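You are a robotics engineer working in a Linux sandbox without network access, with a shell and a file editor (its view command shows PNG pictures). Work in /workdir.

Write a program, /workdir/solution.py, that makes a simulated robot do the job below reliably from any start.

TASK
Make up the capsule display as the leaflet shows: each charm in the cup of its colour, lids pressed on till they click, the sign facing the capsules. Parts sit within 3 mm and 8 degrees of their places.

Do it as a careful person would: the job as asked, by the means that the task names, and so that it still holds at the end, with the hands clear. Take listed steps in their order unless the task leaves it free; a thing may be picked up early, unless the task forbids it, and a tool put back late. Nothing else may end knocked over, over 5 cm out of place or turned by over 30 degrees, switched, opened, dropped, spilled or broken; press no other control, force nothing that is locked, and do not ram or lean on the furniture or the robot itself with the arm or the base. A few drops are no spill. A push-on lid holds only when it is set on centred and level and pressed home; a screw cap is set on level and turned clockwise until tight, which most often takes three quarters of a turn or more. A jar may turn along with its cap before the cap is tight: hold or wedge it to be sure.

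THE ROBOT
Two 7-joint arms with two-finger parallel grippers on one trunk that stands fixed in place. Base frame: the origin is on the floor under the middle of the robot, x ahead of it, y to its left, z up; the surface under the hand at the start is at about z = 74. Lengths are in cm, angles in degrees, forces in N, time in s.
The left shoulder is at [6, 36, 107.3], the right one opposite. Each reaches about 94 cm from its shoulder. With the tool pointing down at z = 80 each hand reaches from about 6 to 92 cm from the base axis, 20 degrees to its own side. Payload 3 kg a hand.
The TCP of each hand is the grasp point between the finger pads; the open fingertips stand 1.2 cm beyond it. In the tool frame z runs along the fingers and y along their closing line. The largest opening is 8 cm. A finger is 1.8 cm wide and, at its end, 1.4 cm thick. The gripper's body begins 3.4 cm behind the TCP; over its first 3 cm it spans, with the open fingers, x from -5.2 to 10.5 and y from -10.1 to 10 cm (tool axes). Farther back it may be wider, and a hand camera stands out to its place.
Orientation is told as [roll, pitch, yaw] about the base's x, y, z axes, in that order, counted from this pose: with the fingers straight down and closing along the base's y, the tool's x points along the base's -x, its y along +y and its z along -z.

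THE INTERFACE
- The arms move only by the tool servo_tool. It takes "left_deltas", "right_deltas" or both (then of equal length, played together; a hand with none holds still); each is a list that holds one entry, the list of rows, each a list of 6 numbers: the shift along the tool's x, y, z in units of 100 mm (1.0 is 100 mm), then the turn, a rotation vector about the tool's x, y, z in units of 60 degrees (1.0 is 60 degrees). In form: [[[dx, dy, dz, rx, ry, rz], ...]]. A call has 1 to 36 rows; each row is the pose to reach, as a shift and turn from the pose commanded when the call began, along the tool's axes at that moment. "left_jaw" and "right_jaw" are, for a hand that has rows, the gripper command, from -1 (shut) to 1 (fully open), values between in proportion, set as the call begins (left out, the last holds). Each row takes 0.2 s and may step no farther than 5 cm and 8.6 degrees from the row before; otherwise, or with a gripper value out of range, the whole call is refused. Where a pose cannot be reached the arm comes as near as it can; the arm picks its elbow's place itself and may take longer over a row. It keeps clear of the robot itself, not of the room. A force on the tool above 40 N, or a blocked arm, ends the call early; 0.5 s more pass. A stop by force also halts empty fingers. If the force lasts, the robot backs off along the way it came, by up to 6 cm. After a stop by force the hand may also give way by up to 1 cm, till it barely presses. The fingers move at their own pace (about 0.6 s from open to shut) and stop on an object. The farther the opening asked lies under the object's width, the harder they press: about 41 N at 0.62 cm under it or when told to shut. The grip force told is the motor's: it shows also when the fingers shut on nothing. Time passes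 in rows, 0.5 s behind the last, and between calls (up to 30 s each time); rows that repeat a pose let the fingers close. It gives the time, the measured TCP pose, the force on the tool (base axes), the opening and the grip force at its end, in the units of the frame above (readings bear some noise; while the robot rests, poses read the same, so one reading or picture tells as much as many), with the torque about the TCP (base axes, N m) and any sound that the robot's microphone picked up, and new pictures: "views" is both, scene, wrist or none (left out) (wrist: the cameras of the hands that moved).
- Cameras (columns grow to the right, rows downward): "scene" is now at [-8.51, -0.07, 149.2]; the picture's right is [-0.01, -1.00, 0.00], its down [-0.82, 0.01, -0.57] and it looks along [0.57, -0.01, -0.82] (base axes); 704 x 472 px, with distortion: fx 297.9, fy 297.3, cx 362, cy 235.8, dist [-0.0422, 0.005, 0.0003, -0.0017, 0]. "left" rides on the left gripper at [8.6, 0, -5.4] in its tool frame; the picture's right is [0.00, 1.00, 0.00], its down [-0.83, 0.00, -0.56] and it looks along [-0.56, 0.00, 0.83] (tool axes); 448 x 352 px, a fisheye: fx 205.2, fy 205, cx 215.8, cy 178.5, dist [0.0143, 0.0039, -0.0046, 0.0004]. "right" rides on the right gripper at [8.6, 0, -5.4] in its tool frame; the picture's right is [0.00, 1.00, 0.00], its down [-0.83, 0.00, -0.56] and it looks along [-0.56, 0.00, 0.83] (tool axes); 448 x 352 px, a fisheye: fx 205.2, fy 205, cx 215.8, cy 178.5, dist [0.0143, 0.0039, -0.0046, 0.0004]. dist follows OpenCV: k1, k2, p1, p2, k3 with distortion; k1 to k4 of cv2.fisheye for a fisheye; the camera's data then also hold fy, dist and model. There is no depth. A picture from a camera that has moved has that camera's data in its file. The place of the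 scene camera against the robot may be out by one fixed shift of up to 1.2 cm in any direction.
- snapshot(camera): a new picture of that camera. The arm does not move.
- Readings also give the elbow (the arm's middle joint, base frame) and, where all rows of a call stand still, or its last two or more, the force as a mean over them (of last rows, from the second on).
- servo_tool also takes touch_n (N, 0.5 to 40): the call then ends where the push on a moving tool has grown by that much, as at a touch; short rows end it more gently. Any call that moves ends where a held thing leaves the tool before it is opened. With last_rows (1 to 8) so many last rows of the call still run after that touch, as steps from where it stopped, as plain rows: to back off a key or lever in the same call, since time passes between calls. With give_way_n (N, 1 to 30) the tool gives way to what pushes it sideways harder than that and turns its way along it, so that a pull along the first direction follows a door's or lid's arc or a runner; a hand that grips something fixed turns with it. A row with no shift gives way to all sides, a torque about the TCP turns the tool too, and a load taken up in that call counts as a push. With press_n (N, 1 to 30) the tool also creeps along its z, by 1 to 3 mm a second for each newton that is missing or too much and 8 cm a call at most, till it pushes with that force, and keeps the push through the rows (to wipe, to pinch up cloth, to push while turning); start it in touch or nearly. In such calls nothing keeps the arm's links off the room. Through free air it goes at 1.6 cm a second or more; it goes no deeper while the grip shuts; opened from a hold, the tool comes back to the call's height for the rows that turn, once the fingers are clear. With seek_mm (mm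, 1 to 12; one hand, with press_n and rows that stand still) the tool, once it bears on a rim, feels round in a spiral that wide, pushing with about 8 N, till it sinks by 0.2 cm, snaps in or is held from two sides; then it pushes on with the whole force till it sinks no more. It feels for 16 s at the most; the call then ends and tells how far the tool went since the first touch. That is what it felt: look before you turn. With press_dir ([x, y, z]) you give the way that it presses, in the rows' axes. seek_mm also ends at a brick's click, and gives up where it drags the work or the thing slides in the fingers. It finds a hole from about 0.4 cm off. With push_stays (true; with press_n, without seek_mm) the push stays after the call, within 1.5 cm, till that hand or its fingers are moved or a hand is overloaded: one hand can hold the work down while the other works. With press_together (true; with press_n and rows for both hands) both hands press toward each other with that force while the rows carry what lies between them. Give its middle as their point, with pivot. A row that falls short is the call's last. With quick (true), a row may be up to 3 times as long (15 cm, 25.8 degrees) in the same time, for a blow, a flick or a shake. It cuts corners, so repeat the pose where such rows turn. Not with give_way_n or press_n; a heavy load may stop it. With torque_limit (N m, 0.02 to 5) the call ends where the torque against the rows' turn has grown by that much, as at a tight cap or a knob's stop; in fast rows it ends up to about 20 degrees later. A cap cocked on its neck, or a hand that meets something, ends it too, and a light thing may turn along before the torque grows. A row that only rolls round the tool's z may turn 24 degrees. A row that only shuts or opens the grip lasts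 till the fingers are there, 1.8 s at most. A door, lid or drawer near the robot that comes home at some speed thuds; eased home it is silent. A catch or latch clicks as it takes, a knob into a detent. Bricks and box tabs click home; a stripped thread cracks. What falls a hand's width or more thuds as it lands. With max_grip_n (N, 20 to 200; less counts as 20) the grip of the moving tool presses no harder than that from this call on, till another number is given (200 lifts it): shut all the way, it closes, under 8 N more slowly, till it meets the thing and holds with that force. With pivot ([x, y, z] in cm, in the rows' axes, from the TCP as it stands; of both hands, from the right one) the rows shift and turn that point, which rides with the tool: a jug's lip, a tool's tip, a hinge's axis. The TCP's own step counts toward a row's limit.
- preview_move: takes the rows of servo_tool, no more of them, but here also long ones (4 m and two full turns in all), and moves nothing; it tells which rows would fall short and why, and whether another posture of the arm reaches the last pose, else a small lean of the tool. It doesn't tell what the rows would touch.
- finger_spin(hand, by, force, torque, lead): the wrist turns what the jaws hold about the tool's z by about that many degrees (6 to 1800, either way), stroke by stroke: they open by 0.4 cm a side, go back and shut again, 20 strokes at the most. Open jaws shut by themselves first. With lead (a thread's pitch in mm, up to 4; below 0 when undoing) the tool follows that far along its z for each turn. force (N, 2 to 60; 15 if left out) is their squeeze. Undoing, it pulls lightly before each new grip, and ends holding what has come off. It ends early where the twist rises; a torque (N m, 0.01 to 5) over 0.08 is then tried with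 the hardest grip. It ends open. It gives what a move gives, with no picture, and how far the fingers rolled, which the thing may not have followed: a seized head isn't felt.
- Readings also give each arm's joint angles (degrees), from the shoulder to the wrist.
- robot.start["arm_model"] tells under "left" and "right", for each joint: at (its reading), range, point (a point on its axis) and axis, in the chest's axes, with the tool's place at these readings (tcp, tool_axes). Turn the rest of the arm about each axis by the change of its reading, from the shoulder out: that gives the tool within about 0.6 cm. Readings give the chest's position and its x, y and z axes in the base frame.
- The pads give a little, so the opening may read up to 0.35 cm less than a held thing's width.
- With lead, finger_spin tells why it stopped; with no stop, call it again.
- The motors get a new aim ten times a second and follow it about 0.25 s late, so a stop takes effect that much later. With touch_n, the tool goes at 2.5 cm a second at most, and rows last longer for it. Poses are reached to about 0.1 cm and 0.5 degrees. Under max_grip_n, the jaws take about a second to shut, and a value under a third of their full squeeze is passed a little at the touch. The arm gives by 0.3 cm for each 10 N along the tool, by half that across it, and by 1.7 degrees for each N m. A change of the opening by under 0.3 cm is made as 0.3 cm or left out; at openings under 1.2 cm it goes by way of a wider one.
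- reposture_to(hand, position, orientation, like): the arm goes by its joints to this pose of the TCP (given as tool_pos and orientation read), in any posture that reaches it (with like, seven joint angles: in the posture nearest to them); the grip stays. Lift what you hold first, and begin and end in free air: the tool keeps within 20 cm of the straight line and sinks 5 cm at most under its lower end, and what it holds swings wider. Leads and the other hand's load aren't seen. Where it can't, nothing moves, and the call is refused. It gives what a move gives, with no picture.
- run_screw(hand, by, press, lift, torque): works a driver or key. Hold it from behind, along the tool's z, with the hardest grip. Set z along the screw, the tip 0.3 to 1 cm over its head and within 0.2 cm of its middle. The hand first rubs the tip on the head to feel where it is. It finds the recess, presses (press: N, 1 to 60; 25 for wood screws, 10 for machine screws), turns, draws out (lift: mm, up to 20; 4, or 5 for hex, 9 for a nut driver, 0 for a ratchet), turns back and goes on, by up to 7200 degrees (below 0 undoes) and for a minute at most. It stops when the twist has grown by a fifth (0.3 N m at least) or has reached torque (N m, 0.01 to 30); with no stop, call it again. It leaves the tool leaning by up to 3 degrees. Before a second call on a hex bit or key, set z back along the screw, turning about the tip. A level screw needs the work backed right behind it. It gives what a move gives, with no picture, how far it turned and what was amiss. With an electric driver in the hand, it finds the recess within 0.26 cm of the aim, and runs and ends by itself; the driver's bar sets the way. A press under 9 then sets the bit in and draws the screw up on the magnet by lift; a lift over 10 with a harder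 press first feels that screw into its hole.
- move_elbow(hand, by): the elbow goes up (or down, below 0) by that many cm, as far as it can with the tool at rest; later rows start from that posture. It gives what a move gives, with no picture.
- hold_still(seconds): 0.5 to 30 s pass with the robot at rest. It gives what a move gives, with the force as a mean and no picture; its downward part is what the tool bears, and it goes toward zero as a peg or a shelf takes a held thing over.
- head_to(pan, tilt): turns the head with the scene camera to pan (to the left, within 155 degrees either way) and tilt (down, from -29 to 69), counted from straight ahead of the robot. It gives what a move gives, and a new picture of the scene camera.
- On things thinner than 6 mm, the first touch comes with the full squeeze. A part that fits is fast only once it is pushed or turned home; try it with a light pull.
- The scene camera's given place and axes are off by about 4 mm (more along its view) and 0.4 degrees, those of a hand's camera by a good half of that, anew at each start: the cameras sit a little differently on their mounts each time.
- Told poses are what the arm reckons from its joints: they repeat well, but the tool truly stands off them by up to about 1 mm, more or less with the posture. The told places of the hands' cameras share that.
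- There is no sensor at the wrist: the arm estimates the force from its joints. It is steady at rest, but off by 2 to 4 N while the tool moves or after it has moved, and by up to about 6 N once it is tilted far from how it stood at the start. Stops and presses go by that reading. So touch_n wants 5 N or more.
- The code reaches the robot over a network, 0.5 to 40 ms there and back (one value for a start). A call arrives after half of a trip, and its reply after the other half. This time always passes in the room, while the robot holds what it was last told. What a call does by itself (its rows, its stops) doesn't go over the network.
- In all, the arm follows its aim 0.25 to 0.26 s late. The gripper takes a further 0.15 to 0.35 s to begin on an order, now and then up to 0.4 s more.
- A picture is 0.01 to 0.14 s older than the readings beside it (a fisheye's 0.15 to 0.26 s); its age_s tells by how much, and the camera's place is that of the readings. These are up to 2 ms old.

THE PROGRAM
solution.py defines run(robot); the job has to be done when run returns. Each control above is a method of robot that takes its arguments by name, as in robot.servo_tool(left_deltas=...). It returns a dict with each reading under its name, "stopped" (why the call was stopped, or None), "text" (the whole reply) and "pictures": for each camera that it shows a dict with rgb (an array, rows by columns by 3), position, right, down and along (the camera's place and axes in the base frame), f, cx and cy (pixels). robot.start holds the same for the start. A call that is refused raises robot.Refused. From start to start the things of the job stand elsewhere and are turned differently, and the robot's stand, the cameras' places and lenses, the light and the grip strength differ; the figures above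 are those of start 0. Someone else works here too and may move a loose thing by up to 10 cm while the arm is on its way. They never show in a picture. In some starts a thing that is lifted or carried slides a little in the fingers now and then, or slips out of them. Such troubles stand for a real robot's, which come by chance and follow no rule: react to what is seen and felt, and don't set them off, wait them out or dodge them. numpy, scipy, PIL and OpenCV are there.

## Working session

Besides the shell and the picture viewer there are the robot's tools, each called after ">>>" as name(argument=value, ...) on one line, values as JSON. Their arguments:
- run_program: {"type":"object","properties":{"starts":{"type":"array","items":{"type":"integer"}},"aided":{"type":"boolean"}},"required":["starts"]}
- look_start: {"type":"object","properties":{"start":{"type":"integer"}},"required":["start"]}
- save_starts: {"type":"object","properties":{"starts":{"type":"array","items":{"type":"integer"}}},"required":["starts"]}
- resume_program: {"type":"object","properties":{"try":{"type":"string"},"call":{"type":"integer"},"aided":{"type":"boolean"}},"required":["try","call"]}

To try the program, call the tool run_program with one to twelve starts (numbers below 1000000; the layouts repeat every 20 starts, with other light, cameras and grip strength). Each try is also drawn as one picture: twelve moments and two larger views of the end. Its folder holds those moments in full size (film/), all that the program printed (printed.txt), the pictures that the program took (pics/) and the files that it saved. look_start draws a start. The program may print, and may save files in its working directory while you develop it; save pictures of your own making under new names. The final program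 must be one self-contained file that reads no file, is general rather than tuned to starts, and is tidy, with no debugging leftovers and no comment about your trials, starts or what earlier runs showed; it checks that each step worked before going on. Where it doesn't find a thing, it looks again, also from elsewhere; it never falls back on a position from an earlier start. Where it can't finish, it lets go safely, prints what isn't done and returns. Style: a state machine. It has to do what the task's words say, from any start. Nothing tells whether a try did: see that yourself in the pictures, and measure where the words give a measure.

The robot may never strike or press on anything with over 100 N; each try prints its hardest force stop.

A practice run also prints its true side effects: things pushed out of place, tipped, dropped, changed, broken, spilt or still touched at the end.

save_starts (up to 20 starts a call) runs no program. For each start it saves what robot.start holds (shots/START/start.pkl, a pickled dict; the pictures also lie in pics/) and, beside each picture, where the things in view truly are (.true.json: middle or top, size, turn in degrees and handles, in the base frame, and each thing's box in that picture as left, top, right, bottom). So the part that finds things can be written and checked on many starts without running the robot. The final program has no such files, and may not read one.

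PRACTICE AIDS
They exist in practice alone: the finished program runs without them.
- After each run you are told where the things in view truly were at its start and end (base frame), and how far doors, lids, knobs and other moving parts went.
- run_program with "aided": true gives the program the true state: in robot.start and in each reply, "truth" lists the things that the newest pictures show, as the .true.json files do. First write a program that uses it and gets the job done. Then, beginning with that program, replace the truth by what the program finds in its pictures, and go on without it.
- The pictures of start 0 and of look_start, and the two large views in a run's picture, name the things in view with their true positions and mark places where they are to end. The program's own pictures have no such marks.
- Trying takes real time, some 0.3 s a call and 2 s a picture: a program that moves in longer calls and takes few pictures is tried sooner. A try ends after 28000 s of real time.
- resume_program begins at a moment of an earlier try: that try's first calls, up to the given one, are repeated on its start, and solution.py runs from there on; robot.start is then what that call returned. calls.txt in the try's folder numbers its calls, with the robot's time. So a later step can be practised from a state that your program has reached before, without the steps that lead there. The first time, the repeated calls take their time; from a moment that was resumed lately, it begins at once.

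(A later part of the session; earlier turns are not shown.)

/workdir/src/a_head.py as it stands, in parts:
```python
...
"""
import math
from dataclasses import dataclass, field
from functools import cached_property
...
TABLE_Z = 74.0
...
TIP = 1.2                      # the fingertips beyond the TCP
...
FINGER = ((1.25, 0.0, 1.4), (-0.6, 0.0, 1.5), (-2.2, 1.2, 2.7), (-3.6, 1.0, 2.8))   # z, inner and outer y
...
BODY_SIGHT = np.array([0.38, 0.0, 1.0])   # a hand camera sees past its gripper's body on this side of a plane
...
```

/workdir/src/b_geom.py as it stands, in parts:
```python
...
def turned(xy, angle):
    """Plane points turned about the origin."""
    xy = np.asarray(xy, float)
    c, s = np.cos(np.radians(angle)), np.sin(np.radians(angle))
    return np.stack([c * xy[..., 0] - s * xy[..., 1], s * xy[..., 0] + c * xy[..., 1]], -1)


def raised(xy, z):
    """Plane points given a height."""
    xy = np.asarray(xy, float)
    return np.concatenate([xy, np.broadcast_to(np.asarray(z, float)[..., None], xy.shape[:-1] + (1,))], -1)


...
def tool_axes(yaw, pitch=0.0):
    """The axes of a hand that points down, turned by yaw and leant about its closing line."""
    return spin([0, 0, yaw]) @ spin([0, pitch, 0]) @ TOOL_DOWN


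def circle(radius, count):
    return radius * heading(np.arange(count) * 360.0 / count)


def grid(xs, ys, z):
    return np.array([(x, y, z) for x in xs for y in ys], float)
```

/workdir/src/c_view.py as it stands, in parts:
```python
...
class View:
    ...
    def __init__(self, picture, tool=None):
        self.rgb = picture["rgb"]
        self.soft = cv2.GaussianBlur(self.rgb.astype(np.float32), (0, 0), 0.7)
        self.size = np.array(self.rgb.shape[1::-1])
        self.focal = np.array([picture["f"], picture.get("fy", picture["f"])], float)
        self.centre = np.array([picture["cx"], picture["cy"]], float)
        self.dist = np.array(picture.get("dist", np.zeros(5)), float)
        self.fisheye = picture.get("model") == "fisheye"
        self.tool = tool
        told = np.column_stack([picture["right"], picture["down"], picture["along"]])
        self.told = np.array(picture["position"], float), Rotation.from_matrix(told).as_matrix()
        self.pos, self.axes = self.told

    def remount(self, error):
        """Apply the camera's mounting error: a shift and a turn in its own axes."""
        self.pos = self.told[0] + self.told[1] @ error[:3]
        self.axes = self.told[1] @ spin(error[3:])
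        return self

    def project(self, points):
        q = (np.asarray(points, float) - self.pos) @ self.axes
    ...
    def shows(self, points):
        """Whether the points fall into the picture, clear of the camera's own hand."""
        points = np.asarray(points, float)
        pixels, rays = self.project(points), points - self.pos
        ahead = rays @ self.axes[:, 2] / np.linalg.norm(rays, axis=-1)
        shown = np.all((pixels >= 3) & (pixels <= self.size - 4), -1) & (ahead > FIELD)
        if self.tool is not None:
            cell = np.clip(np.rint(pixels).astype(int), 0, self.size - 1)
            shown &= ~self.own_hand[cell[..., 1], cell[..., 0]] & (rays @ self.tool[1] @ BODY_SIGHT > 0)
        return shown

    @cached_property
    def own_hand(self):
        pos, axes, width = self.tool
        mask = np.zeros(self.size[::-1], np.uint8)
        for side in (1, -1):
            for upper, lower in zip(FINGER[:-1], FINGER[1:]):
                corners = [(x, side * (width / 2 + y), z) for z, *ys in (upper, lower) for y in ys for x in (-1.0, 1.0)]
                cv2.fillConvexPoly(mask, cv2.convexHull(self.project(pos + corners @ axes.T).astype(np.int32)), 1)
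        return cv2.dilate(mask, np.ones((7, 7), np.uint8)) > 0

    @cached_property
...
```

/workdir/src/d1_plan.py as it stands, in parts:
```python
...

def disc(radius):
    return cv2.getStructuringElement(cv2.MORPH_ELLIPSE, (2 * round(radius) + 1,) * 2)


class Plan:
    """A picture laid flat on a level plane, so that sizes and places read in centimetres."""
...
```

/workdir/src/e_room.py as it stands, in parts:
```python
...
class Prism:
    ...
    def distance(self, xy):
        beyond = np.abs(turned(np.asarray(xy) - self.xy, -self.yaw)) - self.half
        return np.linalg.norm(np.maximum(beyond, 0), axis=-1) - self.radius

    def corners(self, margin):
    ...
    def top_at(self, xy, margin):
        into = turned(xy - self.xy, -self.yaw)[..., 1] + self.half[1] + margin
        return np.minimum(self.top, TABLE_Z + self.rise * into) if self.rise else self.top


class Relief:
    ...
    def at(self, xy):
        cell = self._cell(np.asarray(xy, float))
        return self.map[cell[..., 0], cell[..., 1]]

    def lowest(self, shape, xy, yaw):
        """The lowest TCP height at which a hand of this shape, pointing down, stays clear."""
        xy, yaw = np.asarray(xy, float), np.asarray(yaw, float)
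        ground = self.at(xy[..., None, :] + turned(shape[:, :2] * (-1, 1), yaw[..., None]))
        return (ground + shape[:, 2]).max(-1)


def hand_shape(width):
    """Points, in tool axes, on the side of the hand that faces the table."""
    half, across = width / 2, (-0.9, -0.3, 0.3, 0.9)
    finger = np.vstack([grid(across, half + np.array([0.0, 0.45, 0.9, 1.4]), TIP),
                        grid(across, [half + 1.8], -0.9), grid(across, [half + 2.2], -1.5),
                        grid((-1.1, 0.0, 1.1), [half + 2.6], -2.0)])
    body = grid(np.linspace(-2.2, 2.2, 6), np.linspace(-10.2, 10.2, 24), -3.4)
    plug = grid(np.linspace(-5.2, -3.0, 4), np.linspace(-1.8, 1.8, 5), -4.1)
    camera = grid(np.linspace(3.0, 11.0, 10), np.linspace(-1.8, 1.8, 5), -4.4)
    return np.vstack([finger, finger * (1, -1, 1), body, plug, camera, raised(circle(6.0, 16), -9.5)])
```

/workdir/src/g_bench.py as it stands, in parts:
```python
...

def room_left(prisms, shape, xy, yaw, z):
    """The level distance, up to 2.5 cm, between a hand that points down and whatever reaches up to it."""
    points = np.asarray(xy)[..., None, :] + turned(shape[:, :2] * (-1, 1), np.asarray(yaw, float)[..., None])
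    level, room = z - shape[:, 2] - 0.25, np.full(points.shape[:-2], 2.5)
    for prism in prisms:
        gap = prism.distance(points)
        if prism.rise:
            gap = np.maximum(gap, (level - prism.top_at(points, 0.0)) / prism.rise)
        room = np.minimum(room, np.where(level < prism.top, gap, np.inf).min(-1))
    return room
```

```bash
cd /workdir && python - <<'E'
s=open('src/e_room.py').read()
a=s.index('    def lowest')
s=s[:a]+'''    def lowest(self, shape, xy, yaw):
        """The lowest height of the TCP at which a hand of this shape stays clear."""
        return (self.at(spread(shape, xy, yaw)) - shape[:, 2]).max(-1)


def spread(shape, xy, yaw):
    return np.asarray(xy, float)[..., None, :] + turned(shape[:, :2], np.asarray(yaw, float)[..., None])


def hand_shape(width, pitch=0.0):
    """Points on the underside of a hand at zero yaw, from its TCP."""
    half, across = width / 2, (-0.9, 0.0, 0.9)
    finger = np.vstack([grid(across, half + np.array([0.0, 0.7, 1.4]), TIP), grid(across, [half + 1.8], -0.9),
                        grid(across, [half + 2.2], -1.5), grid((-1.1, 0.0, 1.1), [half + 2.6], -2.0)])
    body = [grid(np.linspace(-2.2, 2.2, n), np.linspace(-10.2, 10.2, 18), z) for n, z in ((5, -3.4), (2, -7.0))]
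    plug = [grid((-5.2, -4.1, -3.0), (-1.8, -0.6, 0.6, 1.8), z) for z in (-4.1, -7.0)]
    camera = grid(np.linspace(3.0, 11.0, 8), (-1.8, -0.6, 0.6, 1.8), -4.4)
    wrist = [raised(circle(6.0, 16), z) for z in (-9.5, -15.0, -22.0)]
    return np.vstack([finger, finger * (1, -1, 1), *body, *plug, camera, *wrist]) @ tool_axes(0.0, pitch).T


def room_left(prisms, shape, xy, yaw, z):
    """The level distance, up to ROOM, between a hand and whatever reaches up to it."""
    points, level = spread(shape, xy, yaw), z + shape[:, 2] - 0.25
    room = np.full(points.shape[:-2], ROOM if level.min() > TABLE_Z - 0.15 else -1.0)
    for prism in prisms:
        low = level < prism.top
        if low.any() and prism.distance(xy).min() < 25.0:
            gap = prism.distance(points[..., low, :])
            if prism.rise:
                gap = np.maximum(gap, (level[low] - prism.top_at(points[..., low, :], 0.0)) / prism.rise)
            room = np.minimum(room, gap.min(-1))
    return room
'''
s=s.replace('''        return np.linalg.norm(np.maximum(beyond, 0), axis=-1) - self.radius
''','''        return np.linalg.norm(np.maximum(beyond, 0), axis=-1) + np.minimum(beyond.max(-1), 0) - self.radius
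''')
open('src/e_room.py','w').write(s)
s=open('src/g_bench.py').read()
s=s[:s.index('\n\ndef room_left')]
open('src/g_bench.py','w').write(s)
s=open('src/c_view.py').read()
s=s.replace('''        if self.tool is not None:
            cell = np.clip(np.rint(pixels).astype(int), 0, self.size - 1)
            shown &= ~self.own_hand[cell[..., 1], cell[..., 0]] & (rays @ self.tool[1] @ BODY_SIGHT > 0)
        return shown
''','''        cell = np.clip(np.rint(pixels).astype(int), 0, self.size - 1)
        shown &= ~self.hidden[cell[..., 1], cell[..., 0]]
        return shown if self.tool is None else shown & (rays @ self.tool[1] @ BODY_SIGHT > 0)

    def without(self, solids):
        """The same view with the convex solids, each given by points on it, masked out."""
        mask = np.zeros(self.size[::-1], np.uint8)
        for points in solids:
            pixels = np.clip(self.project(points), -2000, 2000)
            cv2.fillConvexPoly(mask, cv2.convexHull(pixels.reshape(-1, 2).astype(np.int32)), 1)
        view = copy.copy(self)
        view.hidden = self.hidden | (cv2.dilate(mask, disc(3)) > 0)
        return view
''')
a=s.index('    @cached_property\n    def own_hand'); b=s.index('    @cached_property\n    def tint')
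s=s[:a]+s[b:]
s=s.replace('''        self.pos, self.axes = self.told

''','''        self.pos, self.axes = self.told
        self.hidden = np.zeros(self.size[::-1], bool)
        if tool is not None:
            pos, axes, width = tool
            joints = [[(x, side * (width / 2 + y), z) for z, *ys in FINGER[k:k + 2] for y in ys for x in (-1.0, 1.0)]
                      for side in (1, -1) for k in range(len(FINGER) - 1)]
            self.hidden = self.without(pos + np.array(joints) @ axes.T).hidden

''',1)
open('src/c_view.py','w').write(s)
s=open('src/d1_plan.py').read()
d='''def disc(radius):
    return cv2.getStructuringElement(cv2.MORPH_ELLIPSE, (2 * round(radius) + 1,) * 2)


'''
s=s.replace(d,'')
open('src/d1_plan.py','w').write(s)
open('src/b_geom.py','a').write('\n\n'+d.rstrip()+'\n')
h=open('src/a_head.py').read()
h=h.replace("import math\n","import copy\nimport math\nfrom collections import Counter\n")
h+='''ROOM = 2.0                     # more room than this round a hand is of no use
CRUISE_Z = 85.6                # an empty hand at this height clears every loose thing
LOOK_AHEAD = 7.6               # with the TCP this far past a thing, the hand's camera looks straight down on it
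'''
open('src/a_head.py','w').write(h)
E
cat src/f_arm.py | head -5; sed -n 1,200p runs/005_start0/printed.txt | head -60
```

```text
# ---------------------------------------------------------------------------- the arms
class Arm:
    """One arm: its readings, the pose it was last told to take, and moves in the base frame."""
gripcup t 10.6 [31.07, 11.84, 76.74] [0.3, 0.0, -90.1] F [0.5, 0.9, -1.0] w 4.59 19.0 stop None
   held ([31.1, 11.7, 81.6], 173.0, 0)
down t 20.5 [50.2, 24.74, 77.74] [-0.2, -0.2, -61.7] F [-1.2, 0.5, 2.1] w 0.0 7.2 stop stopped in row 33 (left hand): the force on the tool changed by as much as was asked; the commanded pose now lies on the row's line, as far along as the tool got
[([26.2, 17.3, 75.3], -59.0, 180), ([30.6, 19.4, 75.3], 87.0, 0), ([43.9, 34.6, 75.3], -32.0, 0), ([61.6, 35.0, 75.3], 69.0, 0)] [([53.2, 15.2, 75.2], -91.0, 0)]
gripcup t 32.9 [30.56, 19.35, 76.67] [0.0, 0.0, 0.0] F [-0.7, -1.2, 0.0] w 4.63 19.1 stop None
   held ([30.6, 19.5, 81.7], 87.0, 0)
down t 39.5 [51.29, 18.59, 78.04] [-0.1, 0.0, -60.0] F [0.0, -0.5, 0.4] w 4.63 20.3 stop stopped in row 8 (left hand): the force on the tool changed by as much as was asked; the commanded pose now lies on the row's line, as far along as the tool got
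[([26.2, 17.3, 75.3], -59.0, 180), ([51.3, 18.6, 76.7], 27.0, 0), ([43.9, 34.6, 75.3], -32.0, 0), ([61.6, 35.0, 75.3], 69.0, 0)] [([53.1, 15.2, 75.2], -91.0, 0)]
gripcup t 50.6 [43.89, 34.59, 76.71] [0.0, 0.2, 0.1] F [-1.5, 0.2, -1.5] w 4.63 20.1 stop None
   held ([44.0, 34.6, 81.6], -32.0, 0)
down t 57.0 [51.24, 11.81, 78.1] [0.0, 0.2, -60.0] F [-0.9, -0.9, 0.5] w 4.63 20.0 stop stopped in row 8 (left hand): the force on the tool changed by as much as was asked; the commanded pose now lies on the row's line, as far along as the tool got
[([26.2, 17.3, 75.3], -59.0, 180), ([51.3, 18.6, 76.7], 27.0, 0), ([51.2, 11.8, 76.7], -92.0, 0), ([61.6, 35.0, 75.3], 69.0, 0)] [([53.1, 15.2, 75.2], -91.0, 0)]
gripcup t 68.0 [61.61, 34.91, 76.72] [-0.4, 0.1, -0.1] F [-1.1, 3.3, -0.1] w 4.55 18.8 stop None
   held ([61.7, 35.0, 81.6], 70.0, 0)
down t 74.2 [51.29, 5.0, 78.12] [0.1, 0.0, -59.9] F [-0.2, -0.6, 0.7] w 4.55 18.8 stop stopped in row 8 (left hand): the force on the tool changed by as much as was asked; the commanded pose now lies on the row's line, as far along as the tool got
[([26.2, 17.3, 75.3], -59.0, 180), ([51.3, 18.6, 76.7], 27.0, 0), ([51.2, 11.8, 76.7], -92.0, 0), ([51.3, 5.0, 76.7], 10.0, 0)] [([53.1, 15.2, 75.2], -91.0, 0)]
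gripheart t 89.9 [37.59, -5.96, 79.27] [-3.1, -0.9, 31.2] F [-2.0, 0.1, 3.8] w 0.0 23.9 stop None
   held ([37.2, -6.4, 74.6], 31.0, 0)
rel t 96.5 [51.19, 25.39, 79.36] [0.1, 0.0, -89.9] F [-1.4, -1.3, 1.3] w 0.0 23.8 stop None
[([37.2, -6.4, 74.6], 31.0, 0)]
heart [([37.2, -6.4, 74.6], 31.0, 0)]
gripstar t 108.7 [43.02, -4.09, 79.28] [0.1, 0.1, -128.0] F [-1.0, 0.2, 0.9] w 0.0 23.8 stop None
   held ([43.1, -4.2, 74.6], 62.0, 0)
rel t 115.4 [51.21, 18.59, 79.41] [0.0, 0.1, -18.1] F [-0.4, -0.2, 0.1] w 0.0 23.7 stop None
[([43.1, -4.2, 74.6], 62.0, 0)]
star [([43.1, -4.2, 74.6], 62.0, 0)]
gripdice t 127.7 [61.5, 13.21, 77.72] [-0.2, 0.3, -42.8] F [-10.7, -11.6, 28.3] w 0.0 32.2 stop None
   held ([61.5, 13.3, 74.8], -133.0, 0)
rel t 132.6 [51.19, 11.76, 79.42] [0.1, 0.1, 0.0] F [-1.2, -0.1, 0.5] w 0.0 31.8 stop None
[([61.5, 13.3, 74.8], -133.0, 0)]
dice [([61.5, 13.3, 74.8], -133.0, 0)]
gripbear t 144.5 [42.55, 12.1, 75.94] [0.1, -0.1, 41.9] F [-0.9, -1.7, 2.3] w 1.98 17.0 stop None
   held ([42.4, 12.2, 81.7], -138.0, 1)
rel t 149.8 [51.3, 4.98, 79.93] [-0.2, -0.2, 90.1] F [-2.2, 0.0, 13.1] w 2.0 18.1 stop None
[([51.3, 5.0, 78.7], -89.0, 1)]
bear [([51.1, 3.3, 77.5], -85.0, 88)]
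griplid t 162.2 [28.49, 2.47, 75.34] [0.0, -0.3, 45.1] F [-0.5, 0.3, 0.8] w 4.37 22.3 stop None
   held ([28.5, 2.3, 83.0], 81.0, 0)
touch t 170.2 [51.14, 25.43, 78.4] [-0.1, -0.1, 60.4] F [-1.6, 0.1, 0.9] w 4.37 22.3 stop None
([51.1, 25.4, 78.4], 96.0, 0)
press12 t 172.1 [51.17, 25.48, 77.8] [0.0, -0.2, 60.4] F [-3.5, -3.4, 11.7] w 4.37 22.8 stop None
press20 t 174.0 [51.21, 25.53, 77.76] [-0.2, -0.5, 60.3] F [-5.1, -4.6, 19.4] w 4.37 22.5 stop None
press30 t 175.9 [51.27, 25.62, 77.75] [-0.1, -0.5, 60.3] F [-6.5, -8.3, 29.6] w 4.37 22.8 stop None
([51.2, 25.5, 77.8], 97.0, 0)
griplid t 187.2 [39.3, 5.98, 75.42] [0.0, 0.0, 44.6] F [-0.8, -0.7, 0.9] w 4.32 23.1 stop None
   held ([39.3, 6.0, 82.9], -5.0, 0)
touch t 193.5 [51.18, 18.66, 79.48] [-0.1, 0.0, 60.2] F [-0.7, -0.4, 1.4] w 4.32 23.1 stop stopped in row 6 (right hand): the force on the tool changed by as much as was asked; the commanded pose now lies on the row's line, as far along as the tool got
([51.2, 18.7, 79.4], 11.0, 0)
press12 t 195.4 [51.23, 18.72, 79.37] [-0.4, -0.4, 60.1] F [-2.3, -2.0, 11.4] w 4.32 23.4 stop None
press20 t 197.3 [51.26, 18.73, 79.28] [-0.3, -0.5, 60.0] F [-7.5, -4.7, 20.6] w 4.32 23.3 stop None
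press30 t 199.2 [51.3, 18.75, 79.23] [-0.6, -0.8, 59.8] F [-9.6, -8.9, 30.5] w 4.3 22.5 stop None
([51.5, 18.1, 78.7], 8.0, 27)
griplid t 211.2 [51.07, -6.44, 75.43] [0.1, 0.0, 90.0] F [-1.5, -1.1, 1.1] w 4.36 22.8 stop None
   held ([51.1, -6.3, 82.9], 112.0, 0)
touch t 217.6 [51.23, 11.88, 79.42] [0.0, 0.0, 59.8] F [0.1, 0.0, -0.8] w 4.34 23.0 stop stopped in row 6 (right hand): the force on the tool changed by as much as was asked; the commanded pose now lies on the row's line, as far along as the tool got
([51.2, 11.9, 79.4], 81.0, 3)
press12 t 219.5 [51.28, 11.84, 79.27] [-0.5, -0.5, 59.7] F [-1.4, -2.0, 12.4] w 4.34 23.0 stop None
press20 t 221.4 [51.3, 11.89, 79.23] [-0.7, -0.7, 59.7] F [-4.5, -5.0, 20.5] w 4.34 22.6 stop None
press30 t 223.3 [51.34, 11.93, 79.18] [-0.9, -1.0, 59.7] F [-9.3, -10.1, 30.7] w 4.34 22.4 stop None
([51.4, 11.5, 78.7], 81.0, 26)
```

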